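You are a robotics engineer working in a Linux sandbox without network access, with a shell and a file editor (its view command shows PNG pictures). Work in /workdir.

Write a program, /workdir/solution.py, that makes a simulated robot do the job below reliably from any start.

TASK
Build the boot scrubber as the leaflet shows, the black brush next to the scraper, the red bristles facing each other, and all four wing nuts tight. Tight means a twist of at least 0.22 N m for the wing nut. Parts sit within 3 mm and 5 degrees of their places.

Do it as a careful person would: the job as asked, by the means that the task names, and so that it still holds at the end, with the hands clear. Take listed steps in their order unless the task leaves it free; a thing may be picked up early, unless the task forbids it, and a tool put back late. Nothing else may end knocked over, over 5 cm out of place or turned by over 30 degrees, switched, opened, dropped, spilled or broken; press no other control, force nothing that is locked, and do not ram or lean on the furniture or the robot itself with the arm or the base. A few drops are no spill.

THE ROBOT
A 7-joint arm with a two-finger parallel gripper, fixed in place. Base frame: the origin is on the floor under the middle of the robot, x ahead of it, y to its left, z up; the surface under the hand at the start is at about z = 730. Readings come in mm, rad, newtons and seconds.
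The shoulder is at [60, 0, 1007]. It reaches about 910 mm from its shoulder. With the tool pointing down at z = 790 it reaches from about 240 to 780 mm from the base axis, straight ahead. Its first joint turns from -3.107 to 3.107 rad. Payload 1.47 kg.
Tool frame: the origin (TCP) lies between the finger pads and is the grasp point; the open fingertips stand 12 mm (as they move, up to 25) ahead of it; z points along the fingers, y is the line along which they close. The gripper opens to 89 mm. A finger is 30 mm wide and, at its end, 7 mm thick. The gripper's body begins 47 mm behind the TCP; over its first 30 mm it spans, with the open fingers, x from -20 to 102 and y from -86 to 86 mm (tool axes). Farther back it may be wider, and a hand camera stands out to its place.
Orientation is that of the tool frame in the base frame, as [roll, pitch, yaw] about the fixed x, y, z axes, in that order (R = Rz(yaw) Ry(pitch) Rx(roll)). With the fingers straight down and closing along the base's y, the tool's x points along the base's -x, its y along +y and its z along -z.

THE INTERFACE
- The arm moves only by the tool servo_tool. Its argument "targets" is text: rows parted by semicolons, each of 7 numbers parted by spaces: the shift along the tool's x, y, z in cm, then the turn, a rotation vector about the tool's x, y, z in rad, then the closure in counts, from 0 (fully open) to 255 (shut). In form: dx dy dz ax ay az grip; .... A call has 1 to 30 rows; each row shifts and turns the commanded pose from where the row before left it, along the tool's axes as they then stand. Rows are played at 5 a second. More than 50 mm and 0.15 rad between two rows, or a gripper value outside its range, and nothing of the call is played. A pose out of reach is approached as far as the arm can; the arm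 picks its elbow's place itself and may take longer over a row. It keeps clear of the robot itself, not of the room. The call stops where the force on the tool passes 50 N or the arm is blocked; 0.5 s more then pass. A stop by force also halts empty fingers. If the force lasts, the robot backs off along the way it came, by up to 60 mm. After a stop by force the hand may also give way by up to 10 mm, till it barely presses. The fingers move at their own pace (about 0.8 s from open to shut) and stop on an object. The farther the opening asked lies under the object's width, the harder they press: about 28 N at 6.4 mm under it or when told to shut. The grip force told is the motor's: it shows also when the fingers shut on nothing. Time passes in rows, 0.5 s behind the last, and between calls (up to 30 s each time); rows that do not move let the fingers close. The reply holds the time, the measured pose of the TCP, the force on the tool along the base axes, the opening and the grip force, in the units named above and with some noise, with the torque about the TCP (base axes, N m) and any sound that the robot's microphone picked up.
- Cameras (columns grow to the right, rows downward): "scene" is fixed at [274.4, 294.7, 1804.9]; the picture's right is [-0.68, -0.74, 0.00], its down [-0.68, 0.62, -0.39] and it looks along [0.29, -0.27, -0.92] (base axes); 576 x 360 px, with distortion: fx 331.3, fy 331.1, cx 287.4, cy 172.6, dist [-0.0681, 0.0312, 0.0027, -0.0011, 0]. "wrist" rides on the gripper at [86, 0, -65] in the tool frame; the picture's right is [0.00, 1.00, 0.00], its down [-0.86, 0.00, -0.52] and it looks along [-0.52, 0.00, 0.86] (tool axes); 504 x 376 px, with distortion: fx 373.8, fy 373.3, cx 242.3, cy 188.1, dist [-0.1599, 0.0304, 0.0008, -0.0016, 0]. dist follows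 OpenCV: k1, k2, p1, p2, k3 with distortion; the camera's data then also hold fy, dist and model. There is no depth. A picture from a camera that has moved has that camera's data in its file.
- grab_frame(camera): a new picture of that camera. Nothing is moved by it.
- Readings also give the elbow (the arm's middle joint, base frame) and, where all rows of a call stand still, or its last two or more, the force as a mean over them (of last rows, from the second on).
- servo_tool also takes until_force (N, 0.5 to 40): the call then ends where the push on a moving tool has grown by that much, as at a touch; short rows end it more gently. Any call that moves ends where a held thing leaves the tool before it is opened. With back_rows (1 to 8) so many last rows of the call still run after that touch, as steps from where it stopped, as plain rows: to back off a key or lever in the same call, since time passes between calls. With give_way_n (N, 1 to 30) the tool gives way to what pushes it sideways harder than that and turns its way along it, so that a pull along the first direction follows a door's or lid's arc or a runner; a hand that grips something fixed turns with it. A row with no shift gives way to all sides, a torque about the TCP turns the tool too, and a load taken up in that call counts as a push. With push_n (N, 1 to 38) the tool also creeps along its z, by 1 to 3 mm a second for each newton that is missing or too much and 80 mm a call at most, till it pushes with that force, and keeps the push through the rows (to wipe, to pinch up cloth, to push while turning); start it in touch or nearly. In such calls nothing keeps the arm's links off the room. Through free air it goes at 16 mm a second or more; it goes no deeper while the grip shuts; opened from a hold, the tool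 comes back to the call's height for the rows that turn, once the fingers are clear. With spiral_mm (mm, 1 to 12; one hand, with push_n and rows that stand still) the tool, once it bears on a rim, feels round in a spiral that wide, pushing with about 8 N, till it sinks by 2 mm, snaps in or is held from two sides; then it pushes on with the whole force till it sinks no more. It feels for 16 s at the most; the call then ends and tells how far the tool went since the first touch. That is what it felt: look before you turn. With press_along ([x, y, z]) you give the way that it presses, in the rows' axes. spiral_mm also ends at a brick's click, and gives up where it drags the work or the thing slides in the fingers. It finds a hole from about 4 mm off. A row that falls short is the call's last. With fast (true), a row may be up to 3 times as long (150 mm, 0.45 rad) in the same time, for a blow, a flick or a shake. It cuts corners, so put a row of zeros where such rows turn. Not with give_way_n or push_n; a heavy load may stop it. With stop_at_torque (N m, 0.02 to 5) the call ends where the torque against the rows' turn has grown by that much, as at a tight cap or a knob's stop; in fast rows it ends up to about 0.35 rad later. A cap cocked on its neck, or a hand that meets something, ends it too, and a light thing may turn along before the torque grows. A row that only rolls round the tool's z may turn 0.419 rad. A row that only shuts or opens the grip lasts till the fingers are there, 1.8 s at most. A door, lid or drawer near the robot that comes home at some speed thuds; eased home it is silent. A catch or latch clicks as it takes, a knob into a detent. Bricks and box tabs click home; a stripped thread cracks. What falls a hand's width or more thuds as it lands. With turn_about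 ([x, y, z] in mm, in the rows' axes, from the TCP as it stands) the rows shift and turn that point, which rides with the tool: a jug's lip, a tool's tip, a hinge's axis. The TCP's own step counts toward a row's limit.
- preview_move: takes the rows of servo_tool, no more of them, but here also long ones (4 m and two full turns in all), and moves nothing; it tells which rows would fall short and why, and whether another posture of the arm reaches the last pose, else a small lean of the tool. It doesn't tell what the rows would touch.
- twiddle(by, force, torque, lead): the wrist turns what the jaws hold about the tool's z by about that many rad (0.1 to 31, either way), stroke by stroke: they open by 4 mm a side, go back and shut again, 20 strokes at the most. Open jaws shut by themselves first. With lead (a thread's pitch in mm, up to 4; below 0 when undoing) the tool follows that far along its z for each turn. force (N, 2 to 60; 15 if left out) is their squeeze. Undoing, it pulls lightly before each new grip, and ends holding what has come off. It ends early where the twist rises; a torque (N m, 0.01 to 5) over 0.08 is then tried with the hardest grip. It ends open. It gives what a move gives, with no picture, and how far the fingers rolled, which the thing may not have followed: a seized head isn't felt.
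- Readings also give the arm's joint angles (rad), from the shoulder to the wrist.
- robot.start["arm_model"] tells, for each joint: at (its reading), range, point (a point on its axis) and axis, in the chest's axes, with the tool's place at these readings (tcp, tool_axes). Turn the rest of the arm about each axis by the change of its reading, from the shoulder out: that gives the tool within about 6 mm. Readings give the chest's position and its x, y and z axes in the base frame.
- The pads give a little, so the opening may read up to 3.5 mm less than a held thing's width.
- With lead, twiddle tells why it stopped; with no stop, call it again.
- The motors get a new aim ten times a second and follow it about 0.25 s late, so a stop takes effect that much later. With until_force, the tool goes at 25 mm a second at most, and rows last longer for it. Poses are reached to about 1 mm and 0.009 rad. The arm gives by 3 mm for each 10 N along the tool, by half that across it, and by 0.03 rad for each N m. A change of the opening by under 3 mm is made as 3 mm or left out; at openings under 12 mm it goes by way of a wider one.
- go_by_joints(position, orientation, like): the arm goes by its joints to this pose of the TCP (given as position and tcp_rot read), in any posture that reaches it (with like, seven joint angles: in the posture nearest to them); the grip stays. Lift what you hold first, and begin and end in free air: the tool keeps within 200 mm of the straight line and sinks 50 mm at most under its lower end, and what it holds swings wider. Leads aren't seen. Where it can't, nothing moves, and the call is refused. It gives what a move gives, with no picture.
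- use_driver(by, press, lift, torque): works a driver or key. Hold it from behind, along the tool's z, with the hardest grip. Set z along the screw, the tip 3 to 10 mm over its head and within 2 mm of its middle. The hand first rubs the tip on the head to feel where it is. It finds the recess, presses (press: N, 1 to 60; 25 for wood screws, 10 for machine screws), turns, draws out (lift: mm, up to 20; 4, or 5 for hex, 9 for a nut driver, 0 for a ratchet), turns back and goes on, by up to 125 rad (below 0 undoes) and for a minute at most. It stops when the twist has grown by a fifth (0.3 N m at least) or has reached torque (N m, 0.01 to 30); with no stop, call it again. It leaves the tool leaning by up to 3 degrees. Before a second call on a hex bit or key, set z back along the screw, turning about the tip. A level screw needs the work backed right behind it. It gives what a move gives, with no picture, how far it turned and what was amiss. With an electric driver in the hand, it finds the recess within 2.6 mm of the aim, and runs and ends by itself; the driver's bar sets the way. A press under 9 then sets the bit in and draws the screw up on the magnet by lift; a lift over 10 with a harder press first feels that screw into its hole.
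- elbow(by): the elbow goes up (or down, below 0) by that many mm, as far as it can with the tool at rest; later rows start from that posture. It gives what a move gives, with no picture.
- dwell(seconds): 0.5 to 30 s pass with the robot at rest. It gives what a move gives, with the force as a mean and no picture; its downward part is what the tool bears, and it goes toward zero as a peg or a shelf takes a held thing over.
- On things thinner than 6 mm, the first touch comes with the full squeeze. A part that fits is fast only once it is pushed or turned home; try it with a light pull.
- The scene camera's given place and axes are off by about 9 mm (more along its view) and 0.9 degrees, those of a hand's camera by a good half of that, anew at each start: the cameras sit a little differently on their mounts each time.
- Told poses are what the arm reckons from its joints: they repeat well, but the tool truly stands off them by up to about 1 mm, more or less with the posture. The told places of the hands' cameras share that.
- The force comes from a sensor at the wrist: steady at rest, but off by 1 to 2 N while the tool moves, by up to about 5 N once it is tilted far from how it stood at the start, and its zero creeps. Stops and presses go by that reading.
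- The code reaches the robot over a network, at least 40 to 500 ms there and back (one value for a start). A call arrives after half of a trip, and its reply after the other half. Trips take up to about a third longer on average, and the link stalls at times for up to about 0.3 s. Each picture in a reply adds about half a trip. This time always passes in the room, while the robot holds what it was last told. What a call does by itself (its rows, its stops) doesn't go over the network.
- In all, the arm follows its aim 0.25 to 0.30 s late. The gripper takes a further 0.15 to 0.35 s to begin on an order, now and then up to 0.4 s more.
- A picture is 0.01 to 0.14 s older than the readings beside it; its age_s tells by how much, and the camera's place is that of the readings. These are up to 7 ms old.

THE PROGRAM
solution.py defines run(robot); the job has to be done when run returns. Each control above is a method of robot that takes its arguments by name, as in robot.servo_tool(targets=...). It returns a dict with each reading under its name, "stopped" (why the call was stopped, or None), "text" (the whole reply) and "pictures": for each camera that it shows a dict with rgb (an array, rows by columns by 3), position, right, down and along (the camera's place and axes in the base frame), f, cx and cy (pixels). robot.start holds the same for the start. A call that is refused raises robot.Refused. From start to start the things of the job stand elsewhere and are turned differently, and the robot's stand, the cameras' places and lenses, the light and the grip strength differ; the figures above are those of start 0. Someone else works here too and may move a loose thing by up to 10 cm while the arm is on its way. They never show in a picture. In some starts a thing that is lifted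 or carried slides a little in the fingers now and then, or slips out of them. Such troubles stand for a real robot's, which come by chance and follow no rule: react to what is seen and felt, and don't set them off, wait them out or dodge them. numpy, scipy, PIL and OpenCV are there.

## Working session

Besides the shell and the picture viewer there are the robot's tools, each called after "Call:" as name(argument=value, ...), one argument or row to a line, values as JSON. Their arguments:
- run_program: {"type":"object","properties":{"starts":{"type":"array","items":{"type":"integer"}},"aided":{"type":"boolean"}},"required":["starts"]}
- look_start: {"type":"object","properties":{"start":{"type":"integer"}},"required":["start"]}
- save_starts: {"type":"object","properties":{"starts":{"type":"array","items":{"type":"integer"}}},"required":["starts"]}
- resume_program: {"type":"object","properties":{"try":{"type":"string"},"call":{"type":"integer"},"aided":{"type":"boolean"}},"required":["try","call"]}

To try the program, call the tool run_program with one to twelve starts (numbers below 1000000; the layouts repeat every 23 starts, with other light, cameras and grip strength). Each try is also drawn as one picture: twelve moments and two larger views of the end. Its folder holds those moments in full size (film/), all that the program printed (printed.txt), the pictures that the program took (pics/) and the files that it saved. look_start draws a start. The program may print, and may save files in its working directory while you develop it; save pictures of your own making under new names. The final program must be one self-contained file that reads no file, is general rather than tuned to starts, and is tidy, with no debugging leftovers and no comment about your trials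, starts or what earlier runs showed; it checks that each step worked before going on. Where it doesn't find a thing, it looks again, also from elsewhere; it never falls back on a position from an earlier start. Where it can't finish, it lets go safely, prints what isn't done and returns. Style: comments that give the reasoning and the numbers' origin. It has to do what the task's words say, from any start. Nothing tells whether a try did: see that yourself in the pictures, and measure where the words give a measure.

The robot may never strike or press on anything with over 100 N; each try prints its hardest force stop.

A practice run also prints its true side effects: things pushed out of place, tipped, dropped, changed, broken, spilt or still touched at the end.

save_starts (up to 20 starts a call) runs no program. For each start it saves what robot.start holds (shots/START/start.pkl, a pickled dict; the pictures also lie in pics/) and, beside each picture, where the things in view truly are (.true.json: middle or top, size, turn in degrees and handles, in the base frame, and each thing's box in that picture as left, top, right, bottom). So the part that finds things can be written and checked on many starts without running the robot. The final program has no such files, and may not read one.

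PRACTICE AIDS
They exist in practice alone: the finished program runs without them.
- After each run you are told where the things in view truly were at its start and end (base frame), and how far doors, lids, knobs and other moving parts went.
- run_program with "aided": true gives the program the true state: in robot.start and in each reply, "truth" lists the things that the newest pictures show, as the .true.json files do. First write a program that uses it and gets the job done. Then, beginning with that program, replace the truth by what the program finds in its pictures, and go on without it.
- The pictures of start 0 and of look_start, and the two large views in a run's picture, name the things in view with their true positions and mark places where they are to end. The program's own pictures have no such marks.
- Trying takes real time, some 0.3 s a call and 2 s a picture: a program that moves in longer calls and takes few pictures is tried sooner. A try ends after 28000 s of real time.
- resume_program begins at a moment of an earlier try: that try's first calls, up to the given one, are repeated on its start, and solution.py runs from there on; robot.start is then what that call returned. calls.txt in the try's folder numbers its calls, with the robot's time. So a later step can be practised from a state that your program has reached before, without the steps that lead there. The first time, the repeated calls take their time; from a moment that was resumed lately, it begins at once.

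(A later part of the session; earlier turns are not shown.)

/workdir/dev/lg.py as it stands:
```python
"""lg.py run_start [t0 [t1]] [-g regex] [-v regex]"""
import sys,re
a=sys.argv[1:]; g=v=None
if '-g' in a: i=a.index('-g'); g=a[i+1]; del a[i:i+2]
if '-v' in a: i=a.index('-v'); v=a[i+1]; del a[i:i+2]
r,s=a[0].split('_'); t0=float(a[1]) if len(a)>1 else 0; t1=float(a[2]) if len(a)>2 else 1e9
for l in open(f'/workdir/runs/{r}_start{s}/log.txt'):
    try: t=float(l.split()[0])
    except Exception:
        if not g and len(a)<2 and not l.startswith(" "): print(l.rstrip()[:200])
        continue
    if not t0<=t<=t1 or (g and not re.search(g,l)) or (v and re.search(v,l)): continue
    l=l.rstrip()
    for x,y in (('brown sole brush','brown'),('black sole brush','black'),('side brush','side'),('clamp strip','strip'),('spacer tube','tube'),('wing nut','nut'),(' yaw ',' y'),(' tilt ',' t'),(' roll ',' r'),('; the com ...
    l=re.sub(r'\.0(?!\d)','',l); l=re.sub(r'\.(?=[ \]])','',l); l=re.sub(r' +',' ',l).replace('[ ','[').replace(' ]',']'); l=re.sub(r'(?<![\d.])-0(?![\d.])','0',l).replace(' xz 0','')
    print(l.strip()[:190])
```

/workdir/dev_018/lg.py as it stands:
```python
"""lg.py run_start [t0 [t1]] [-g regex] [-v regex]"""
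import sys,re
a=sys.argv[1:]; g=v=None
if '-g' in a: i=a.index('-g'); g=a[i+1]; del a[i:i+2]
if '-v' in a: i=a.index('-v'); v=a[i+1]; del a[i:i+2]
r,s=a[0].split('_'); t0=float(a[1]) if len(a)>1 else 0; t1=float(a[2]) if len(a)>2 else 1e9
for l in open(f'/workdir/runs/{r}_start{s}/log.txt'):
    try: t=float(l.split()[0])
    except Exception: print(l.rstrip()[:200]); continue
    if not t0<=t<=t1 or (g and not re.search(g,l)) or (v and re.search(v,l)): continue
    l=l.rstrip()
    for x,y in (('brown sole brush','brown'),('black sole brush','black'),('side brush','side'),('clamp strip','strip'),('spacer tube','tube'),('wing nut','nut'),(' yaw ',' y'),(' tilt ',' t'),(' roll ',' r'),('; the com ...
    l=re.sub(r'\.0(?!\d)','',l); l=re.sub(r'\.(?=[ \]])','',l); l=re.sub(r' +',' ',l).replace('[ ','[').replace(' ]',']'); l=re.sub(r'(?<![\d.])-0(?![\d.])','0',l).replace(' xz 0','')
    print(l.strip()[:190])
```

```bash
cd /workdir/dev; cat p5*.py; cat harness.py
```

```text
# ----------------------------------------------------------------------------------------
# The arm
# ----------------------------------------------------------------------------------------
STRETCH = 639.0    # shoulder to wrist; the elbow is straight, and locks, at about 645
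MOST_FOLDED = 2.75    # rad at the elbow; from about 3 on, the wrist comes too near the arm's own foot
FULLY_OPEN = 89.0
STILL = np.zeros(6)


class Trouble(Exception):
    """A step did not work, and has to be begun anew."""


class GiveUp(Exception):
    """The job cannot be finished."""


def pointing(yaw, tilt=0.0):
    """Fingers down with the camera towards `yaw`, then tilted so that the camera rises."""
    return turn(Z, yaw) @ turn(Y, -tilt) @ turn(X, 180)


def rolling(angle):
    """Steps that roll the hand about its axis; a row may roll by 0.419 rad."""
    count = int(abs(angle) / 0.41) + 1
    return [np.r_[0, 0, 0, 0, 0, angle / count]] * count


class Kinematics:
    def __init__(self, start):
        model, chest = start["arm_model"], pose(start["chest position"], np.array(start["chest axes"]).T)
        self.home, self.limits = np.array(model["at"]), np.array(model["range"])
        self.points, self.axes = carry(chest, model["point"]), unit(np.array(model["axis"]) @ chest[:3, :3].T)
        self.tool = chest @ pose(model["tcp"], rotation_of(vector_of(np.array(model["tool_axes"]).T)))
        self.shoulder = self.points[1]
        wrist = carry(inverse(self.tool), self.points[5])
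        self.hand_length, self.wrist_offset = -wrist[2], np.hypot(*wrist[:2])

    def forward(self, joints):
        """The tool's pose, and a point on each joint's axis with its direction."""
        T, points, axes = np.eye(4), [], []
        for point, axis, angle in zip(self.points, self.axes, joints - self.home):
            points.append(T[:3, :3] @ point + T[:3, 3])
            axes.append(T[:3, :3] @ axis)
            R = rotation_of(axis * angle)
            T = T @ pose(point - R @ point, R)
        return T @ self.tool, np.array(points), np.array(axes)

    def stretch(self, T):
        """An estimate of the distance from shoulder to wrist, which lies beside the tool's axis."""
        flange = carry(inverse(T), self.shoulder) + self.hand_length * Z
        return np.hypot(np.hypot(*flange[:2]) - self.wrist_offset, flange[2])

    def solve(self, T, near=None, spare=0.0):
        """Joint angles for a pose with the elbow up, or None if it is not in reach with so many mm to spare."""
        if self.stretch(T) > STRETCH - spare + 5:
            return None
        wrist = carry(T, -self.hand_length * Z) - self.shoulder
        azimuth = np.arctan2(wrist[1], wrist[0])
        roll = azimuth - np.arctan2(T[0, 1], -T[1, 1])
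        joints = np.array([azimuth, 0.4, 0, 1.5, 0, 1, roll] if near is None else near, float)
        for _ in range(40):
            reached, points, axes = self.forward(joints)
            error = np.r_[(T[:3, 3] - reached[:3, 3]) / 300, vector_of(T[:3, :3] @ reached[:3, :3].T)]
            J = np.vstack([np.cross(axes, reached[:3, 3] - points).T / 300, axes.T, 0.03 * np.eye(7)[2]])
            step = np.linalg.solve(J.T @ J + 1e-4 * np.eye(7), J.T @ np.r_[error, -0.03 * joints[2]])
            if np.linalg.norm(step) < 2e-3:
                break
            joints += step * min(1, 0.4 / abs(step).max())
        if near is None:
            joints[6] = (joints[6] + np.pi) % (2 * np.pi) - np.pi
        margin = 0.08 + 0.06 * spare * np.eye(7)[6]    # rising from a pose turns the last joint by up to 0.2 rad
        inside = (joints > self.limits[:, 0] + margin).all() and (joints < self.limits[:, 1] - margin).all()
        comfortable = np.linalg.norm(points[5] - self.shoulder) < STRETCH - spare and 0.5 < joints[3] < MOST_FOLDED - spare / 60
        return joints if inside and comfortable and np.linalg.norm(error) < 2e-3 else None


class Arm:
    """The robot's controls, in terms of the tool poses that go with the hand camera's pictures."""

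    def __init__(self, robot):
        self.robot, self.kinematics = robot, Kinematics(robot.start)
        self.mount, self.balance = STATED_MOUNT, np.ones(3)
        # The readings stand off those poses by a millimetre or two, which every picture measures.
        self.offsets, self.closure = [np.zeros(3)], 0
        self.take(robot.start)
        # The commanded pose, and whether it had to be guessed from the reading since the last move by the joints.
        self.aim, self.adrift = self.reading, False

    def take(self, reply):
        self.reading = pose(reply["position"], Rotation.from_euler("xyz", reply["tcp_rot"]).as_matrix())
        self.joints, self.opening = np.array(reply["joint angles"]), reply["grip_width"]
        self.force, self.torque = np.array(reply["wrist_force"]), np.array(reply["wrist_torque"])
        self.squeeze, self.stopped = reply["gripper_force"], reply["stopped"]
        self.clock = reply["clock"]  #DEV

    @property
    def offset(self):
        return pose(np.mean(self.offsets[-6:], 0))

    @property
    def tool(self):
        return self.offset @ self.reading

    @property
    def target(self):
        """The commanded pose; unlike the reading it is free of the joints' play."""
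        return self.offset @ self.aim

    def picture(self):
        view = View(self.robot.grab_frame(camera="wrist")["pictures"]["wrist"], self.opening, self.mount, self.balance)
        self.offsets.append(view.tool[:3, 3] - self.reading[:3, 3])
        keep(view)  #DEV
        return view

    def rows(self, steps, **options):
        """Play steps: shifts and turns (mm and rad, in the tool's axes), or openings. True if they ran to their end."""
        for first in range(0, len(steps), 30):
            path, rows = [self.aim], []
            for step in steps[first:first + 30]:
                if np.isscalar(step):
                    self.set_opening(step)
                    step = STILL
                path += [nudged(path[-1], step * share) for share in (0.25, 0.5, 0.75, 1)]
                rows.append(" ".join(f"{value:.5f}" for value in (*step[:3] / 10, *step[3:])) + f" {self.closure}")
            self.take(self.robot.servo_tool(targets="; ".join(rows), **options))
            if self.stopped:    # the commanded pose is then as far along the rows as the tool got
                self.aim = min(path, key=lambda T: np.linalg.norm(step_between(T, self.reading) * (1, 1, 1, 50, 50, 50)))
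            else:
                self.aim = path[-1]
            if np.linalg.norm((self.aim - self.reading)[:3, 3]) > 2.5 and "push_n" not in options: log('     astray', (self.reading - self.aim)[:3, 3], self.force, len(rows), options, bool(self.stopped))  #DEV
            if "push_n" in options or np.linalg.norm((self.aim - self.reading)[:3, 3]) > 18:
                self.aim, self.adrift = self.reading, True
            if self.stopped:
                return False
        return True

    def steps_to(self, goal, pace, eased=True):
        """A straight way from the commanded pose, at most `pace` mm and 0.14 rad a row."""
        start = self.target
        way, twist = goal[:3, 3] - start[:3, 3], step_between(start, goal)[3:]
        count = int(max(np.linalg.norm(way) / pace, np.linalg.norm(twist) / 0.14) * (1.6 if eased else 1)) + 1
        shares = np.linspace(0, 1, count + 1)
        if eased:
            shares = (1 - np.cos(np.pi * shares)) / 2
        path = [pose(start[:3, 3] + way * s, start[:3, :3] @ rotation_of(twist * s)) for s in shares]
        return [step_between(a, b) for a, b in zip(path, path[1:])]

    def move(self, goal, pace=45, **options):
        """Go straight to a pose where nothing should be in the way."""
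        if not self.rows(self.steps_to(goal, pace, eased=not options), **options):
            raise Trouble(f"a move was stopped ({self.stopped})")

    def feel(self, goal, force, pace=1.0):
        """Go straight towards a pose; True if a touch ended the move."""
        return not self.rows(self.steps_to(goal, pace, eased=False), until_force=force)

    def swing_to(self, goal, joints):
        """Go to a pose by the joints; False if the robot finds no way there."""
        asked = inverse(self.offset) @ goal
        try:
            self.take(self.robot.go_by_joints(position=asked[:3, 3].tolist(), like=joints.tolist(),
                                              orientation=Rotation.from_matrix(asked[:3, :3]).as_euler("xyz").tolist()))
        except self.robot.Refused:
            log('   swing refused', goal[:3, 3], attitude(goal), self.joints.round(2).tolist(), joints.round(2).tolist())  #DEV
            return False
        self.aim, self.adrift = self.reading if self.stopped else asked, bool(self.stopped)
        if self.stopped:
            raise Trouble(f"a move was stopped ({self.stopped})")
        return True

    def set_opening(self, millimetres):
        """The fingers take up this opening during the next move."""
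        self.closure = int(np.clip(round((FULLY_OPEN - millimetres) / 0.349), 0, 255))

    def grip(self, millimetres):
        self.rows([millimetres])

# ---- development harness ----
import pickle, time, traceback
np.set_printoptions(precision=1, suppress=True, linewidth=200)
LOG = {'n': 0, 'f': None, 'arm': None, 't0': time.time()}
def log(*a):
    if LOG['f'] is None: LOG['f'] = open('log.txt', 'w')
    arm = LOG['arm']
    print('%6.1f' % (arm.clock if arm else 0), *[round(float(x), 2) if isinstance(x, (float, np.floating)) else x for x in a], file=LOG['f'], flush=True)
def keep(view):
    LOG['n'] += 1; view.n = LOG['n']
    pickle.dump(dict(picture=LOG['pic'], opening=view.opening, mount=view.mount, balance=LOG['arm'].balance if LOG['arm'] else np.ones(3), truth=LOG['truth']), open('v%03d.pkl' % LOG['n'], 'wb'))
    view.truth = LOG['truth']
def note(view, parts, held=False):
    pickle.dump([(p.kind.name, p.T, held) for p in parts], open('n%03d.pkl' % view.n, 'wb'))
def desc(p):
    t = np.degrees(np.arccos(np.clip(p.T[2, 2], -1, 1)))
    return f"{p.kind.name} {p.middle.round(1)} yaw {heading(p.T):.0f} tilt {t:.0f} xz {np.degrees(np.arcsin(np.clip(p.T[2, 0], -1, 1))):.0f}"
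def true_of(p, view):
    L = [t for t in (view.truth or []) if p.kind.name in t['name']]
    if not L: return ''
    t = min(L, key=lambda t: np.linalg.norm(t['centre'] - p.middle))
    return f"| true {t['centre']} yaw {t['yaw']} tilt {t['tilt']}"
def six(step): return np.r_[step[:3], np.degrees(step[3:])].round(1)
class Spy:
    def __init__(s, robot):
        s.robot = robot; s.start = robot.start; s.Refused = robot.Refused; s.n = 0
        if STATE:
            s.n = STATE['call']; s.start = dict(STATE['start']); s.start.update({k: v for k, v in STATE['last'].items()}); LOG['call'] = s.n
        LOG['start'] = {k: v for k, v in s.start.items() if k not in ('pictures', 'truth')}; LOG['last'] = LOG['start']
    def __getattr__(s, name):
        def call(**k):
            r = getattr(s.robot, name)(**k)
            s.n += 1; LOG['call'] = s.n
            if name == 'grab_frame': LOG['pic'] = r['pictures'][k['camera']]; LOG['truth'] = r.get('truth')
            else:
                LOG['last'] = {a: r[a] for a in ('position', 'tcp_rot', 'joint angles', 'grip_width', 'wrist_force', 'wrist_torque', 'gripper_force', 'stopped', 'clock')}
                extra = [l for l in r['text'].split('\n') if l.split(':')[0] in ('sound', 'heard', 'the tool went since the first touch') or 'thud' in l or 'crack' in l]
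                with open('trace.txt', 'a') as f:
                    print(s.n, r['clock'], name, k['targets'].count(';') + 1 if 'targets' in k else '', {a: b for a, b in k.items() if a not in ('targets', 'like', 'position', 'orientation')}, r['position'], 'f', r['wrist_force'], 't', r['wrist_torque'], 'w', r['grip_width'], r['gripper_force'], 'q', np.round(r['joint angles'], 2).tolist(), (r['stopped'] or '')[:70], extra, file=f)
                if extra and 'touch' not in extra[0]: log('SOUND', extra)
            return r
        return call
def attitude(T): return 'yaw %.0f tilt %.0f roll %.0f' % (heading(T), np.degrees(np.arcsin(T[2, 0])), np.degrees(np.arcsin(T[2, 1])))
STATE = None
def checkpoint(job):
    a, S = job.arm, job.scene
    pickle.dump(dict(call=LOG['call'], n=LOG['n'], start=LOG['start'], last=LOG['last'], base=S.base, board=S.board, safe=job.safe_height,
                     parts=[dict(p.__dict__, kind=p.kind.name) for p in S.parts], arm={k: getattr(a, k) for k in ('mount', 'balance', 'offsets', 'closure', 'aim')}), open('s%03d.pkl' % LOG['call'], 'wb'))
def restore(job):
    if not STATE: return
    job.arm.__dict__.update(STATE['arm']); job.scene = Scene(STATE['base']); job.scene.board = STATE.get('board', STATE['base']); job.safe_height = STATE['safe']; LOG['n'] = STATE['n']
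    for d in STATE['parts']:
        p = Part(None, None); p.__dict__.update(d); p.kind = next(k for k in KINDS if k.name == d['kind']); job.scene.parts.append(p)
    pickle.dump((job.arm.mount, job.arm.balance, job.scene.base), open('calibration.pkl', 'wb'))
def log_hand(job, view, held):
    H = job.held if held is None else held; p = Part(job.part.kind, view.tool @ H); note(view, [p], True)
    d = six(np.r_[(H - job.held)[:3, 3], vector_of(H[:3, :3] @ job.held[:3, :3].T)])
    log('   in hand', view.n, 'DOUBT' * (held is None), d[[0, 2, 4]], np.array(view.rating).round(2).tolist(), 'w', job.arm.opening, desc(p), true_of(p, view))
```

```bash
cd /workdir/dev; cat p4*.py; cat p3*.py
```

```text
# ----------------------------------------------------------------------------------------
# Finding things
# ----------------------------------------------------------------------------------------
CELL = 2.0    # mm a cell, in the maps that are searched from above
FLAT, LOOSE = np.array([10, 10, 0.3, 0.2, 0.2, 10]), np.array([10, 10, 6, 12, 12, 15])
GRIPPED = np.array([0.6, 0.15, 0.25, 0.15, 0.3, 0.15])    # in the tool's axes: the pads leave little free
ROUGH_PLATE_HEIGHT = 748.0    # the table is at about 730, the board is 11 thick and the plate stands 7 high
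# A true fit's contrast is mostly 0.7 to 1, a false one's under 0.6; what was found once is believed more readily.
CONVINCING, STILL_THERE = 0.68, 0.5
COMPASS = np.array([X, -X, Y, -Y])


def colour_balance(view):
    """Channel gains that give the board, the largest warm surface in view, its usual colour."""
    colours = view.raw[::4, ::4].reshape(-1, 3) + 1
    colours = colours[colours.mean(1) > 0.6 * np.median(colours)]
    warmth = colours[:, 0] / colours[:, 1]
    warm = colours[warmth > np.mean(np.percentile(warmth, (10, 80)))]
    return np.array([150, 122, 89]) / np.median(warm, 0)


def uncovered(view, bodies, margin=5):
    """A mask of the pixels that none of the bodies covers."""
    mask = np.ones(view.raw.shape[:2], np.uint8)
    for solid, T in bodies:
        points = carry(T, np.vstack([solid.corners, solid.points[::4]]))
        points = points[(points - view.eye) @ view.camera[:3, 2] > 15]
        if len(points):
            cv2.fillConvexPoly(mask, cv2.convexHull(view.project(points).clip(-3000, 3000).astype(np.int32)), 0)
    return cv2.erode(mask, np.ones((2 * margin + 1,) * 2)).astype(np.float32)


def evidence(view, material, mask, points):
    """The material's score at points in space, and whether they can be seen at all."""
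    pixels = view.project(points)
    ahead = (points - view.eye) @ view.camera[:3, 2] > 20
    return view.sample(view.score[material], pixels), view.sample(mask, pixels) * view.within(pixels) * ahead


def patches(view, material, mask, size, frame, bounds, cell=CELL, least=0.3):
    """Strength and pose (best first) of the rectangles of a material that show in the plane z = 0 of `frame`."""
    xs, ys = (np.arange(low, high, cell) for low, high in bounds)
    if min(len(xs), len(ys)) < 10:
        return []
    grid = np.stack(np.meshgrid(xs, ys, [0.0]), -1)[:, :, 0]
    score, seen = (np.float32(a) for a in evidence(view, material, mask, carry(frame, grid)))
    if (score * seen).sum() * cell ** 2 < 0.3 * size[0] * size[1]:
        return []
    if material == "brass":
        score = cv2.morphologyEx(score, cv2.MORPH_CLOSE, np.ones((5, 5)))    # fills a nut's bore
    half = int((np.hypot(*size) / 2 + 8) / cell) + 1
    u, v = np.meshgrid(*[np.arange(-half, half + 1) * cell] * 2)
    best, best_yaw = np.full(score.shape, -1.0), np.zeros(score.shape)
    for yaw in np.arange(0, 180, 30 if size[0] < 50 else 5 if size[1] > 10 else 3):
        c, s = np.cos(np.radians(yaw)), np.sin(np.radians(yaw))
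        out = np.maximum(abs(u * c + v * s) - size[0] / 2, abs(v * c - u * s) - size[1] / 2)
        inside, around = np.float32(out <= 0), np.float32((out > 4) & (out < 8 + cell))
        response = (cv2.filter2D((score + np.minimum(score, 1) - 1) * seen, -1, inside / inside.sum(), borderType=cv2.BORDER_CONSTANT)
                    - cv2.filter2D(score * seen, -1, around / around.sum(), borderType=cv2.BORDER_CONSTANT))
        best_yaw[response > best] = yaw
        best = np.maximum(best, response)
    found = []
    while best.max() > least and len(found) < 8:
        peak = np.unravel_index(best.argmax(), best.shape)
        place = pose(grid[peak]) @ turn(Z, best_yaw[peak])
        found.append((best[peak], frame @ place))
        local = abs(carry(inverse(place), grid))
        best[(local[..., 0] < 0.8 * size[0]) & (local[..., 1] < max(size[1], 14))] = -1
    return found


class Scene:
    """What is known of the base and the parts."""

    def __init__(self, base):
        self.base, self.board, self.parts, self.last_seen = base, base, [], {}

    def ground(self, points):
        """The height of the plate, board or table under each point."""
        on_plate = (abs(carry(inverse(self.base), points)[..., :2]) < (115, 118)).all(-1)
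        x, y, _ = carry(inverse(self.board), points).T
        on_board = (BOARD_X[0] < x) & (x < BOARD_X[1]) & (BOARD_Y[0] < y) & (y < BOARD_Y[1])
        return self.board[2, 3] + np.where(on_plate, 0, np.where(on_board, BOARD_TOP, TABLE_TOP))

    def loose(self, kind):
        return [part for part in self.parts if part.kind is kind and not part.built_in]

    def slack_nuts(self):
        return [part for part in self.parts if part.kind is NUT and part.built_in and not part.tight]

    def missing(self, kind):
        return kind.count - sum(part.kind is kind for part in self.parts)

    def standing(self, but=None):
        return ([(solid, self.base) for solid in BASE_POSTS] + [(solid, self.board) for solid in BOARD_POSTS]
                + [body for part in self.parts if part is not but for body in part.bodies])

    def blockers(self, kind, T, views, but=None):
        """For each view, what may hide a part of this kind near pose T."""
        return [in_the_way(view, carry(T, kind.middle), kind.radius + 15,
                           self.standing(but) + finger_bodies(view.tool, view.opening)) for view in views]

    def mask(self, view, but=None):
        others = [body for part in self.parts if part is not but for body in part.bodies]
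        return uncovered(view, others + finger_bodies(view.tool, view.opening))

    def silhouette_guesses(self, kind, spot, views, but):
        """The poses of a small part whose shadows best cover its colour near `spot`, in all views."""
        cell, side, slack = 1.5, 30, 9
        steps = (np.arange(side + 2 * slack) - slack - side // 2 + 0.5) * cell
        turned = np.array([rest[:3, :3] for rest in kind.rests])
        total, sights = 0, []
        for view in views:
            sight = unit(spot - view.eye)
            across = unit(np.cross(sight, X))
            axes = np.array([across, np.cross(sight, across)])
            plane = spot + steps[:, None, None] * axes[0] + steps[None, :, None] * axes[1]
            score, seen = evidence(view, kind.colour, self.mask(view, but), plane)
            low, high = np.percentile(score * seen, (30, 97))
            votes = np.clip(2 * (score - low) / max(high - low, 0.7) - 1, -1, 1) * seen
            windows = np.lib.stride_tricks.sliding_window_view(np.float32(votes), (side, side))
            index = ((axes @ turned) @ kind.filling.T / cell + side // 2).astype(int).clip(0, side - 1)
            shadows = np.zeros((len(turned), side * side), np.float32)
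            np.put_along_axis(shadows, index[:, 0] * side + index[:, 1], 1, 1)
            gain = shadows @ windows.reshape(-1, side * side).T
            total = total + gain.max(1)
            if seen.mean() > 0.4:
                sights.append((axes, (np.array(np.divmod(gain.argmax(1), 2 * slack + 1)).T - slack) * cell))
        guesses = []
        for k in {0, *np.argsort(-total)[:8 if kind is NUT else 3]}:    # upright is always worth a try
            # It lies on each line of sight, and (with a fifth of the weight) touches the ground.
            height = self.ground(spot) - ((kind.corners - kind.middle) @ turned[k][2]).min() - spot[2]
            offset = np.linalg.lstsq(np.vstack([axes for axes, _ in sights] + [0.2 * Z]),
                                     np.concatenate([found[k] for _, found in sights] + [[0.2 * height]]), rcond=None)[0]
            guesses.append(pose(spot + offset, turned[k]) @ pose(-kind.middle))
        return guesses

    def settled(self, kind, T, lever):
        """The pose in which a long part lies lowest across a step, with its weight acting `lever` off its middle."""
        (x0, y0, _), (x1, y1, _) = kind.solids[0].corners[[0, -1]]
        underside = np.array([(x, y, 0) for x in np.linspace(x0, x1, 25) for y in np.linspace(y0, y1, 40)])
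        for _ in range(4):
            points, middle = carry(T, underside), carry(T, kind.solids[0].middle)
            rise, dx, dy = linprog([1, *lever[:2]], -np.c_[np.ones(len(points)), (points - middle)[:, :2]],
                                   points[:, 2] - self.ground(points), bounds=[(None, None), (-0.3, 0.3), (-0.3, 0.3)]).x
            T = pose(middle + rise * Z, rotation_of((dy, -dx, 0))) @ pose(-middle) @ T
        return T

    def resting_poses(self, kind, T):
        """The ways in which a part seen near pose T can truly rest: level, or leaning on the board's edge."""
        axis = T[:3, 2]
        if kind is NUT and axis[2] < 0.96:
            return []
        level = unit(axis * (1, 1, 0)) if kind is TUBE and abs(axis[2]) < 0.7 else Z * np.sign(axis[2])
        T = pose(carry(T, kind.middle), rotation_of(swing(axis, level)) @ T[:3, :3]) @ pose(-kind.middle)
        corners, middle = carry(T, kind.corners), carry(T, kind.middle)
        floors = set(self.ground(middle + 6 * COMPASS)) | ({self.board[2, 3] + SUPPORT_TOP} if kind is STRIP else set())
        poses = [shift(z=floor - corners[:, 2].min()) @ T for floor in floors]
        if kind in (BROWN, BLACK, SIDE, STRIP) and np.ptp(self.ground(corners)) > 0:
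            for leaning in [self.settled(kind, poses[0], 5 * way) for way in COMPASS]:
                if all(np.abs(leaning - other)[2, :3].max() > 0.03 for other in poses):
                    poses.append(leaning)
        return poses

    def clearance(self, kind, T):
        """How far a pose floats over the ground; below 0 if it is sunk into it."""
        corners = carry(T, kind.corners)
        return (corners[:, 2] - np.min([self.ground(corners + 2 * way) for way in COMPASS], 0)).min()

    def grounded(self, kind, T, eye):
        """One view hardly tells distance: the pose slid along the line of sight till it touches the ground."""
        sight = unit(carry(T, kind.middle) - eye)
        for _ in range(3):
            T = pose(-sight * self.clearance(kind, T) / sight[2]) @ T
        return T

    def best_fit(self, kind, guesses, views, but=None):
        """The pose that explains the views best, and its contrast. A true resting pose counts as the likelier."""
        blockers = self.blockers(kind, guesses[0], views, but)

        def rated(T, spread, reaches):
            T = fit(kind.features, T, views, blockers, spread, pose(carry(T, kind.features[0].solids[0].middle)), reaches)
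            value, length = contrast(kind.features, T, views, blockers)
            return value * min(1, length / kind.ample), T

        def best(ratings):
            return sorted(ratings, key=lambda rating: -rating[0])

        if kind.small:
            rough = best(rated(T, LOOSE if kind is NUT else FLAT, (4, 2)) for T in guesses)
            free = best(rated(T, LOOSE, (2, 1, 0.6)) for _, T in rough[:3 if kind is NUT else 1])[0]
            landed = self.grounded(kind, free[1], views[0].eye)
            resting = best(rated(T, FLAT, (3, 1.5, 0.6)) for T in self.resting_poses(kind, landed) or [landed])[0]
            enough = free[0] - 0.04 if self.clearance(kind, free[1]) > -1.5 else 0
        else:
            # Stray bristles can draw a wide search off a guess that was good, so a narrow one is made as well.
            resting = best(rated(T, FLAT, reaches) for T in guesses for reaches in ((10, 5, 2), (2, 1)))[0]
            for _ in range(3):    # where it leans, its place and its lean depend on each other
                poses = self.resting_poses(kind, resting[1])
                resting = best(rated(T, FLAT, reaches) for T in poses for reaches in ((6, 3, 1.5, 0.6), (1.5, 0.6)))[0]
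                if len(poses) == 1:
                    break
            free = rated(resting[1], LOOSE, (10, 6, 4, 2, 1))
            enough = min(free[0] - 0.12, 0.6)
        value, T = resting if resting[0] >= enough else free
        return T, value

    def follow_base(self, views):
        """The base stands loose on the board. If it has been shifted, what is built in has gone with it."""
        built = [part for part in self.parts if part.built_in]

        def rated(T):
            load = [(solid, T @ inverse(self.base) @ part.T) for part in built for solid in part.kind.solids]
            blockers = [load + finger_bodies(view.tool, view.opening) for view in views]
            T = fit([PLATE_OUTLINE], T, views, blockers, FLAT * (2, 2, 0.1, 0.1, 0.1, 1), T, (20, 10, 5, 2, 1, 0.6))
            return contrast([PLATE_OUTLINE], T, views, blockers)[0], T

        others = [placed(T, (*T[:2, 3], self.base[2, 3])) for T in plates_in(views[0])[:2]]
        value, T = max(map(rated, [self.base] + others), key=lambda rating: rating[0])
        self.base_rating = value, step_between(self.base, T)  #DEV
        if value > STILL_THERE and np.linalg.norm(carry(T, PLATE.corners) - carry(self.base, PLATE.corners), axis=1).max() > 1:
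            for part in built:
                part.T = T @ inverse(self.base) @ part.T
            self.base = T

    def follow_nut(self, nut, views):
        """Measure how high on its stud a nut is, and how it is turned. False if it is not there."""
        blockers = self.blockers(NUT, nut.T, views, nut)
        guesses = [pose((*nut.T[:2, 3], self.base[2, 3] + z)) @ turn(Z, yaw)
                   for z in np.linspace(NUT_SEAT, THREAD_START, 4) for yaw in range(0, 180, 15)]
        guesses.sort(key=lambda T: -contrast(NUT.features, T, views, blockers)[0])
        fits = [fit(NUT.features, T, views, blockers, np.array([0.3, 0.3, 3, 0.2, 0.2, 15]), T, (3, 1.5, 0.6)) for T in guesses[:4]]
        value, T = max(((contrast(NUT.features[:1], T, views, blockers)[0], T) for T in fits), key=lambda rating: rating[0])
        nut.T, nut.value = placed(turn(Z, heading(T)), (*nut.T[:2, 3], max(T[2, 3], self.base[2, 3] + NUT_SEAT))), value
        return value > STILL_THERE

    def confirm(self, part, views):
        """Measure a known part anew; False if it is no longer there."""
        kind = part.kind
        guesses = self.silhouette_guesses(kind, part.middle, views, part) if kind.small else []
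        T, value = self.best_fit(kind, guesses + [part.T], views, part)
        # It may have been moved between the pictures, so the last one must not speak against it.
        newest, length = contrast(kind.features, T, views[-1:], self.blockers(kind, T, views[-1:], part))
        part.value = np.round([value, newest], 2).tolist()  #DEV
        if value < STILL_THERE or newest < 0.25 and length > 0.6 * kind.ample:
            return False
        part.T = T
        return True

    def showing(self, point, views, but=None):
        """The (at most three) nearest of the views that show a point."""
        clear = [view for view in views if view.within(view.project(point), 12) and not hidden(
            view, point[None], in_the_way(view, point, 0, self.standing(but) + finger_bodies(view.tool, view.opening)), 0.95)]
< truncated lines 254-270 >
...BOARD_TOP + height - (5 if kind.small else 0))
        seen = carry(inverse(frame), view.at_height(view.size * np.array([(0, 0), (1, 0), (0, 1), (1, 1)]), frame[2, 3]))
        bounds = np.clip([seen.min(0)[:2], seen.max(0)[:2]], (-380, -620), (260, 620)).T
        found = patches(view, kind.colour, self.mask(view), (length, width), frame, bounds)
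        for _, seed in found:
            seed[:3, 3] = view.at_height(view.project(seed[:3, 3]), self.ground(seed[:3, 3]) + height)[0]
        return [(strength, seed, view) for strength, seed in found]

    def search(self, views, least=CONVINCING):
        """Add the parts that the views show and that are not known yet."""
        for kind in filter(self.missing, KINDS):
            for _, seed, view in sorted((s for view in views for s in self.seeds(kind, view)), key=lambda s: -s[0])[:24]:
                spot = seed[:3, 3]
                if not self.missing(kind) or self.occupied(spot):
                    continue
                seen_in = self.showing(spot, views) or [view]
                guesses = (self.silhouette_guesses(kind, spot, seen_in, None) if kind.small else
                           [seed @ shift(z=-kind.patch[2]) @ rest for rest in kind.rests])
                T, value = self.best_fit(kind, guesses, seen_in)
                if value > least and not self.occupied(carry(T, kind.middle)):
                    self.parts.append(Part(kind, T))
                    self.parts[-1].value = value  #DEV

    def occupied(self, point):
        return any(solid.gap(carry(inverse(T), [point]))[0] < 5
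                   for solid, T in [b for part in self.parts for b in part.bodies] + [(LEAFLET, self.board)])


def plates_in(view):
    """Where the green plate may be, best first. The kit is laid out with the scraper's end towards the robot."""
    frame = shift(z=ROUGH_PLATE_HEIGHT)
    seen = view.at_height(view.size * np.array([(0, 0), (1, 0), (0, 1), (1, 1)]), ROUGH_PLATE_HEIGHT)[:, :2]
    found = patches(view, "green", uncovered(view, finger_bodies(view.tool, view.opening)), (234, 234), frame,
                    np.array([seen.min(0), seen.max(0)]).T, cell=4.0, least=0.4)
    return [placed(turn(Z, (heading(T) + 45) % 90 - 45), T[:3, 3]) for _, T in found]


def calibrate(views, base):
    """The camera's place on the gripper and the base's pose, from the outlines of the fingers and the plate."""
    spread = np.r_[5, 5, 5, np.radians([1, 1, 1]), 15, 15, 8, np.radians([0.1, 0.1, 5])]
    step = np.zeros(12)

    def base_for(x):
        for view in views:
            view.mount = nudged(STATED_MOUNT, x[:6])
        return nudged(base, x[6:])

    for reach in (12, 8, 4, 2, 1, 0.6, 0.6):
        T = base_for(step)
        plates = [Edges(view, PLATE_OUTLINE, T, finger_bodies(view.tool, view.opening), 1.5 * reach) for view in views]
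        fingers = [(Edges(view, FINGER_FRONTS[side], frame, finger_bodies(view.tool, view.opening)[1 - side::2], reach), frame)
                   for view in views for side, frame in enumerate(finger_frames(view.tool, view.opening))]

        def misfit(x):
            moved = base_for(x)
            return np.concatenate([0.6 * e.misfit(moved) for e in plates] + [e.misfit(frame) for e, frame in fingers])

        step = robust_steps(misfit, step, spread)
    base = base_for(step)
    return views[0].mount, base


def pose_in_hand(kind, held, view):
    """A held part's pose in the tool frame, measured anew; None if it is not as expected, and no slide explains that."""
    fingers, pads = [finger_bodies(view.tool, view.opening)], shift(z=fingertip(view.opening) - 5)
    down = view.tool[:3, :3].T @ -Z * (1, 0, 1)
    expected = contrast(kind.features_in_hand[:1], view.tool @ held, [view], fingers)[1]
    view.rating = expected,  #DEV
    if expected < 12:    # too little of it shows to tell anything
        return held

    def rated(slide, pitch):
        guess = view.tool @ pose(slide * down) @ pads @ turn(Y, pitch) @ inverse(pads) @ held
        spread = GRIPPED * (1, 1, 3 if slide else 1, 1, 10 if pitch else 1, 1)
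        T = fit(kind.features_in_hand, guess, [view], fingers, spread, view.tool @ pads, (3, 2, 1, 0.6))
        value, length = contrast(kind.features_in_hand[:1], T, [view], fingers)
        return value * min(1, length / (0.7 * expected)) - 0.06 * bool(slide) - 0.005 * slide, inverse(view.tool) @ T

    # Its weight may draw it down the pads, and may pivot it on them; the simplest explanation that fits is taken.
    for pitches, least in (((0,), STILL_THERE), ((-6, 6, -15, 15), CONVINCING)):
        value, T = max((rated(slide, pitch) for slide in (0, 2.5, 5, 7.5, 10) for pitch in pitches), key=lambda rating: rating[0])
        view.rating += value,  #DEV
        if value > least:
            return T
    return None
# ----------------------------------------------------------------------------------------
# The kit. Sizes were measured in close pictures of the hand camera.
# ----------------------------------------------------------------------------------------
# An outline to look for: the union of `solids`, save where `masks` lie before or behind it.
# Bristles are ragged by `roughness` mm.
Feature = namedtuple("Feature", "material solids masks roughness", defaults=([], 0.0))

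# The base's frame has its origin in the middle of the plate's top, x away from the scraper.
BOARD_TOP, TABLE_TOP, STUD_TOP, RIM_TOP, POST_TOP = -7.0, -18.0, 87.0, 10.0, 30.0
BOARD_X, BOARD_Y = (-180.0, 140.0), (-390.0, 390.0)
POCKETS_X, SLOT_X = (-50.0, 12.0, 74.0), -98.0
STUDS_X, STUDS_Y = (80.0, -56.0), (92.0, -92.0)
STUDS = [(x, y) for x in STUDS_X for y in STUDS_Y]
BRUSH_SEAT, STRIP_SEAT, NUT_SEAT = 36.0, 70.0, 73.0    # tube 36, side brush 34, strip 3
THREAD_START = 80.0    # a nut slides down its stud this far before the thread takes it
SUPPORT_TOP = BOARD_TOP + 9

PLATE = Solid([p for x in (-102.8, 102.8) for y in (-105.8, 105.8) for z in (-5, 0) for p in ring(12.5, z, x, y, 16)], 4)
PLATE_OUTLINE = Feature("green", [PLATE])
BASE_POSTS = ([cylinder(4, (0, STUD_TOP), x, y, 6, 6) for x, y in STUDS]
              + [box((-105, -91), (58 * s, 76 * s), (0, POST_TOP), 6) for s in (-1, 1)])
BASE_FLATS = [box((-115, 115), (-118, 118), (-30, 0), 8)] + [box((x - 25, x + 25), (-65, 65), (0, RIM_TOP), 8) for x in POCKETS_X]
# The board's frame is that of the base in its place on it. It has bars for the strips, blocks for the
# scraper and pegs for the tubes, and the leaflet leans back behind its left half.
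BOARD_POSTS = ([box((x - 4, x + 4), (151 * s, 193 * s), (BOARD_TOP, SUPPORT_TOP), 6) for x in (-20, 69) for s in (-1, 1)]
               + [box((-111, -90), (y - 7, y + 7), (BOARD_TOP, BOARD_TOP + 13), 6) for y in (-345, -255)]
               + [cylinder(3, (BOARD_TOP, BOARD_TOP + 10), -140, y, 6, 6) for y in (186, 242, 298, 354)])
LEAFLET = Solid([(x, y, z) for y in (90, 490) for x, z in ((140, TABLE_TOP), (400, TABLE_TOP), (400, 280), (330, 280))], 20)
BOARD_FLATS = [box(BOARD_X, BOARD_Y, (-30, BOARD_TOP), 8), LEAFLET]


def rounded_block(length, width, height, radius):
    ways = unit(np.array([w for w in itertools.product((-1, 0, 1), repeat=3) if any(w)], float))
    core = itertools.product((radius - length / 2, length / 2 - radius), (radius - width / 2, width / 2 - radius),
                             (radius, height - radius))
    return Solid([corner + radius * way for corner in core for way in ways])


def tapered(lower, upper):
    return Solid([(sx * x, sy * y, z) for x, y, z in (lower, upper) for sx in (-1, 1) for sy in (-1, 1)])


def holes(material, radius, z):
    return Feature(material, [cylinder(radius, (z - 0.02, z), x, spacing=9) for x in (-68, 68)])


class Kind:
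    """A sort of part. Its frame has the origin in the middle of its foot, x along it and z up as built in."""

    def __init__(self, name, count, solids, features, patch, rests, twins, in_hand=None, colour=None, ample=None):
        self.name, self.count, self.solids, self.features = name, count, solids, features
        # In the hand, bristles are too near to give a clean outline. The first feature is the one that always shows.
        self.features_in_hand = in_hand or features
        self.colour = colour or features[0].material
        self.patch = patch    # length, width and height of the patch of that colour, which gives it away from above
        self.rests = rests    # how it may lie, seen from the foot of that patch
        self.twins = twins    # the turns that leave it looking the same
        self.corners = np.vstack([s.corners for s in solids])
        self.middle = (self.corners.min(0) + self.corners.max(0)) / 2
        self.radius = np.linalg.norm(self.corners - self.middle, axis=1).max()
        self.ample = ample or 3.5 * self.radius    # mm of outline that have to show for a fit to count in full
        self.small = self.radius < 30
        if self.small:
            grid = np.stack(np.meshgrid(*[np.arange(-21, 37, 1.2)] * 3), -1).reshape(-1, 3)
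            self.filling = grid[np.min([s.gap(grid) for s in solids], 0) < 0] - self.middle


AS_IS, HALF_TURN = np.eye(4), turn(Z, 180)


def upside_down(axis, height):
    return shift(z=height) @ turn(axis, 180)


def sole_brush(black):
    block, tufts = rounded_block(120, 40, 15.5, 2), box((-53.5, 53.5), (-13.5, 13.5), (15.5, 29))
    strays = tapered((56, 17, 15.5), (61, 23, 39))
    solids, twins = [box((-60, 60), (-20, 20), (0, 38), 4)], [AS_IS, HALF_TURN]
    if black:
        features = [Feature("black", [block], [strays]), Feature("black", [block, tapered((54, 14, 15.5), (55, 15, 31))], [], 1.5)]
        return Kind("black sole brush", 1, solids, features, (120, 42, 18), [AS_IS], twins, features[:1])
    return Kind("brown sole brush", 2, solids, [Feature("brown", [tufts], [], 1.5)], (109, 30, 24), [AS_IS], twins,
                [Feature("wood", [block], [strays])])


def scraper():
    top = [(-70, 50), (-50, 50), (-40, 44), (40, 44), (50, 50), (70, 50)]
    edge = [plate([a, b, (b[0], b[1] - 0.05), (a[0], a[1] - 0.05)], 4) for a, b in zip(top, top[1:])]
    edge.sort(key=lambda s: abs(s.middle[0]))
    return Kind("scraper", 1, [box((-70, 70), (-2, 2), (0, 47), 4)], [Feature("steel", edge)],
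                (140, 5, 47), [AS_IS], [AS_IS, HALF_TURN])


def spacer_tube():
    body = cylinder(10, (0, 36))
    return Kind("spacer tube", 4, [body], [Feature("black", [body])], (22, 16, 14),
                [AS_IS] + [turn(Z, yaw) @ turn(X, 90) for yaw in range(0, 180, 12)], [AS_IS, upside_down(Y, 36)])


def side_brush():
    block, tufts = box((-92, 92), (-15, 15), (0, 34)), box((-82, 82), (15, 39.5), (4, 30))
    features = [Feature("red", [tufts], [block], 1.5), holes("shade", 4.75, 34)]
    return Kind("side brush", 2, [box((-92, 92), (-15, 15), (0, 34), 4), box((-82, 82), (15, 42), (3, 31), 4)], features,
                (162, 25, 24), [shift(y=-27), HALF_TURN @ shift(y=-27)], [AS_IS], [features[1], Feature("wood", [block])], ample=230)


def clamp_strip():
    body = box((-90, 90), (-14, 14), (0, 3))
    return Kind("clamp strip", 2, [body], [Feature("steel", [body]), holes("not steel", 4.55, 1.5)],
                (180, 28, 10), [shift(z=SUPPORT_TOP - BOARD_TOP), AS_IS], [AS_IS, HALF_TURN])


def wing_nut():
    wing = [(7, 1), (12.5, 4.3), (18.7, 11.7), (19.3, 17.5), (16, 20.7), (11.5, 19), (7, 10)]
    solids = [cylinder(8, (0, 9.6))] + [plate([(s * x, z) for x, z in wing], 2.8, 1.5) for s in (-1, 1)]
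    # It comes to rest in many ways, so all are tried, about 22 degrees apart.
    rests = [turn(Z, yaw) @ turn(X, lean) @ turn(Z, roll) for lean in np.arange(0, 181, 22.5)
             for yaw in np.linspace(0, 360, max(1, round(16 * np.sin(np.radians(lean)))), endpoint=False)
             for roll in np.arange(0, 180, 22.5)]
    return Kind("wing nut", 4, solids, [Feature("yellow", solids), Feature("brass", solids)], (16, 10, 9), rests, [AS_IS, HALF_TURN],
                colour="brass", ample=150)


BROWN, BLACK = sole_brush(black=False), sole_brush(black=True)
SCRAPER, TUBE, SIDE, STRIP, NUT = scraper(), spacer_tube(), side_brush(), clamp_strip(), wing_nut()
KINDS = [SIDE, BROWN, BLACK, STRIP, SCRAPER, TUBE, NUT]
WING_TIPS = [(-19.3, 0, 15), (19.3, 0, 15)]
# From how high each kind of part is guided into its seat.
ENTRY = {BROWN: RIM_TOP, BLACK: RIM_TOP, SCRAPER: POST_TOP, TUBE: STUD_TOP, SIDE: STUD_TOP, STRIP: STUD_TOP, NUT: STUD_TOP}


class Part:
    def __init__(self, kind, T):
        self.kind, self.T, self.tries = kind, T, 0
        self.built_in = self.tight = False

    @property
    def middle(self):
        return carry(self.T, self.kind.middle)

    @property
    def bodies(self):
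        return [(solid, self.T) for solid in self.kind.solids]


# ----------------------------------------------------------------------------------------
# The gripper's shape, in the tool frame
# ----------------------------------------------------------------------------------------
def fingertip(opening):
    """How far the fingertips stand ahead of the TCP: they swing on links 55 mm long."""
    return 23.6 - 55 + np.sqrt(55 ** 2 - (opening / 2 - 8.9) ** 2)


PADS = [box((-13.85, 13.85), (0, 2 * s), (-42, -0.6), 1.5) for s in (-1, 1)]
BLADES = [box((-15, 15), (2 * s, 8.05 * s), (-46, 0), 1.5) for s in (-1, 1)]
KNUCKLES = [box((-14, 14), (8 * s, 14 * s), (-46, -15), 3) for s in (-1, 1)]
LINKS = [Solid([(x, s * y, z) for x in (-20, 20) for y, z in ((0, -36), (24, -36), (0, -75), (42, -75))], 5) for s in (-1, 1)]
# The outer links' elbows stand out farthest; they were felt out against a built-in side brush.
ELBOWS = [Solid([(x, s * y, z) for x in (-13, 13) for y, z in ((20, -50), (31, -54), (50, -65), (55, -72), (55, -90), (20, -90))], 4)
          for s in (-1, 1)]
GRIPPER_BODY = [box((-20, 20), (-55, 55), (-77, -47), 10), box((20, 103), (-48, 48), (-110, -47), 10),
                box((-42, 42), (-55, 55), (-170, -77), 10)]


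def finger_frames(tool, opening):
    return [tool @ shift(0, s * opening / 2, fingertip(opening)) for s in (-1, 1)]


def finger_bodies(tool, opening):
    frames = finger_frames(tool, opening)
    return [(pair[side], frames[side]) for pair in (PADS, BLADES, KNUCKLES, LINKS) for side in (0, 1)]


def skin(solid, spacing):
    """Points all over a solid's surface."""
    spans = zip(solid.corners.min(0), solid.corners.max(0))
    grid = np.array(list(itertools.product(*[np.linspace(a, b, int((b - a) / spacing) + 2) for a, b in spans])))
    return np.vstack([solid.corners, solid.points, grid[abs(solid.gap(grid) + spacing / 2) < spacing / 2 + 0.01]])


# The front 33 mm of each finger are what the camera's place is measured by.
FINGER_FRONTS = [Feature("dark", [box((-13.85, 13.85), (0, 2 * s), (-33, -0.6)), box((-15, 15), (2 * s, 8.05 * s), (-33, 0))],
                         [box((-15, 15), (0, 8 * s), (-46, -33)), KNUCKLES[side], LINKS[side]]) for side, s in enumerate((-1, 1))]
```

```bash
cd /workdir/dev; python3 lg.py 019_51 225 330 | cut -c1-210 | head -50
```

```text
225.8 grip 18.4 off [0 -0.3 -0.3] f [-0.2 0.1 0.1]
228.9 in hand 30 [-0.1 0.2 -0.1] [54 0.97] w 18.4 tube [618.9 33.6 879.8] y0 t0 | [618 33 879] y-155 t0
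238.1 lowered [0.6 -0.1 3.2] drop 1.01 f [0.1 0.1 0]
240.8 seated? (31 (0.8782868981361389 112) array([0.1 0 0]))
240.8 fetch tube [533.9 240.8 760] y4 t0 call 145
242.3 seen 32 tube [534 240.9 759.9] y-7 t0 [1 1] | [533 240 759] y-90 t0
245.4 seen 33 tube [534.4 240.8 759.6] y-2 t0 [1 1] | [533 240 759] y-90 t0
245.4 plan final y30 t0 r0 w 20 38 cost 0 -> [754.2 33.2 748.9] y2 t0 r0
249.4 grip 19 off [-0.6 0.2 -0.7] f [0 0.2 -0.1]
253.7 in hand 34 [-0.2 0.1 -0.1] [58 0.83] w 19 tube [747.4 33.8 880.1] y-30 t0 | [746 34 879] y-117 t0
263.7 lowered [0.4 -0.2 3.6] drop 0.6 f [-0.1 0.2 0]
266.3 seated? (35 (0.6876558065414429 112) array([0.4 0 0]))
266.3 fetch tube [579 257.6 760] y-1 t0 call 162
268.6 seen 36 tube [579.7 257.7 760] y3 t0 [1 1] | [578 257 759] y92 t0
271.7 seen 37 tube [579.8 257.7 759.8] y1 t0 [0.92 0.85] | [578 257 759] y92 t0
271.7 plan final y30 t0 r0 w 20 38 cost 0 -> [618.1 -150.7 748.9] y-16 t0 r0
275.6 grip 19 off [-0.2 -0.2 0.2] f [-0.1 0 -0.1]
279.4 in hand 38 [0.2 0.2 -0.1] [58 0.92] w 19 tube [619.2 -149.7 879.9] y-45 t0 | [618 -149 879] y46 t0
289.4 lowered [0.1 -0.2 4.3] drop 2.84 f [0.1 0.1 -0.2]
292 seated? (39 (0.8454006910324097 112) array([0.2 -0.5 0]))
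292 fetch tube [453.4 106 740.9] y49 t90 xz -2 call 179
293.9 seen 40 tube [453.5 106.2 740.9] y49 t90 [1 1] | [452 106 739] y49 t90
301.1 seen 41 tube [453.6 106.1 740.5] y49 t90 xz 1 [0.88 0.76] | [452 106 739] y49 t90
301.1 plan stage y-41 t-20 r0 w 20 38 cost 2 -> [432.2 75.4 740.9] y19 t-20 r0
307.1 grip 18.4 off [0 -0.1 0.1] f [0.2 0.1 -0.2]
310.3 in hand 42 [0.3 0.1 0.1] [48 0.63] w 18.4 tube [449.7 81.8 871.6] y109 t90 xz 1 | [448 81 871] y109 t90
315.3 put down dz -0.66 True
318.1 fetch tube [449.5 81.2 740.2] y109 t90 xz 1 call 195
319.7 seen 43 tube [449.3 81.3 740.8] y109 t90 xz 1 [1 1] | [448 80 739] y109 t90
325.2 seen 44 tube [449.2 81.2 740.6] y109 t90 xz -11 [0.91 0.82] | [448 80 739] y109 t90
325.2 plan stage y19 t-20 r0 w 20 38 cost 2 -> [432.2 55.5 740.9] y19 t-20 r0
```

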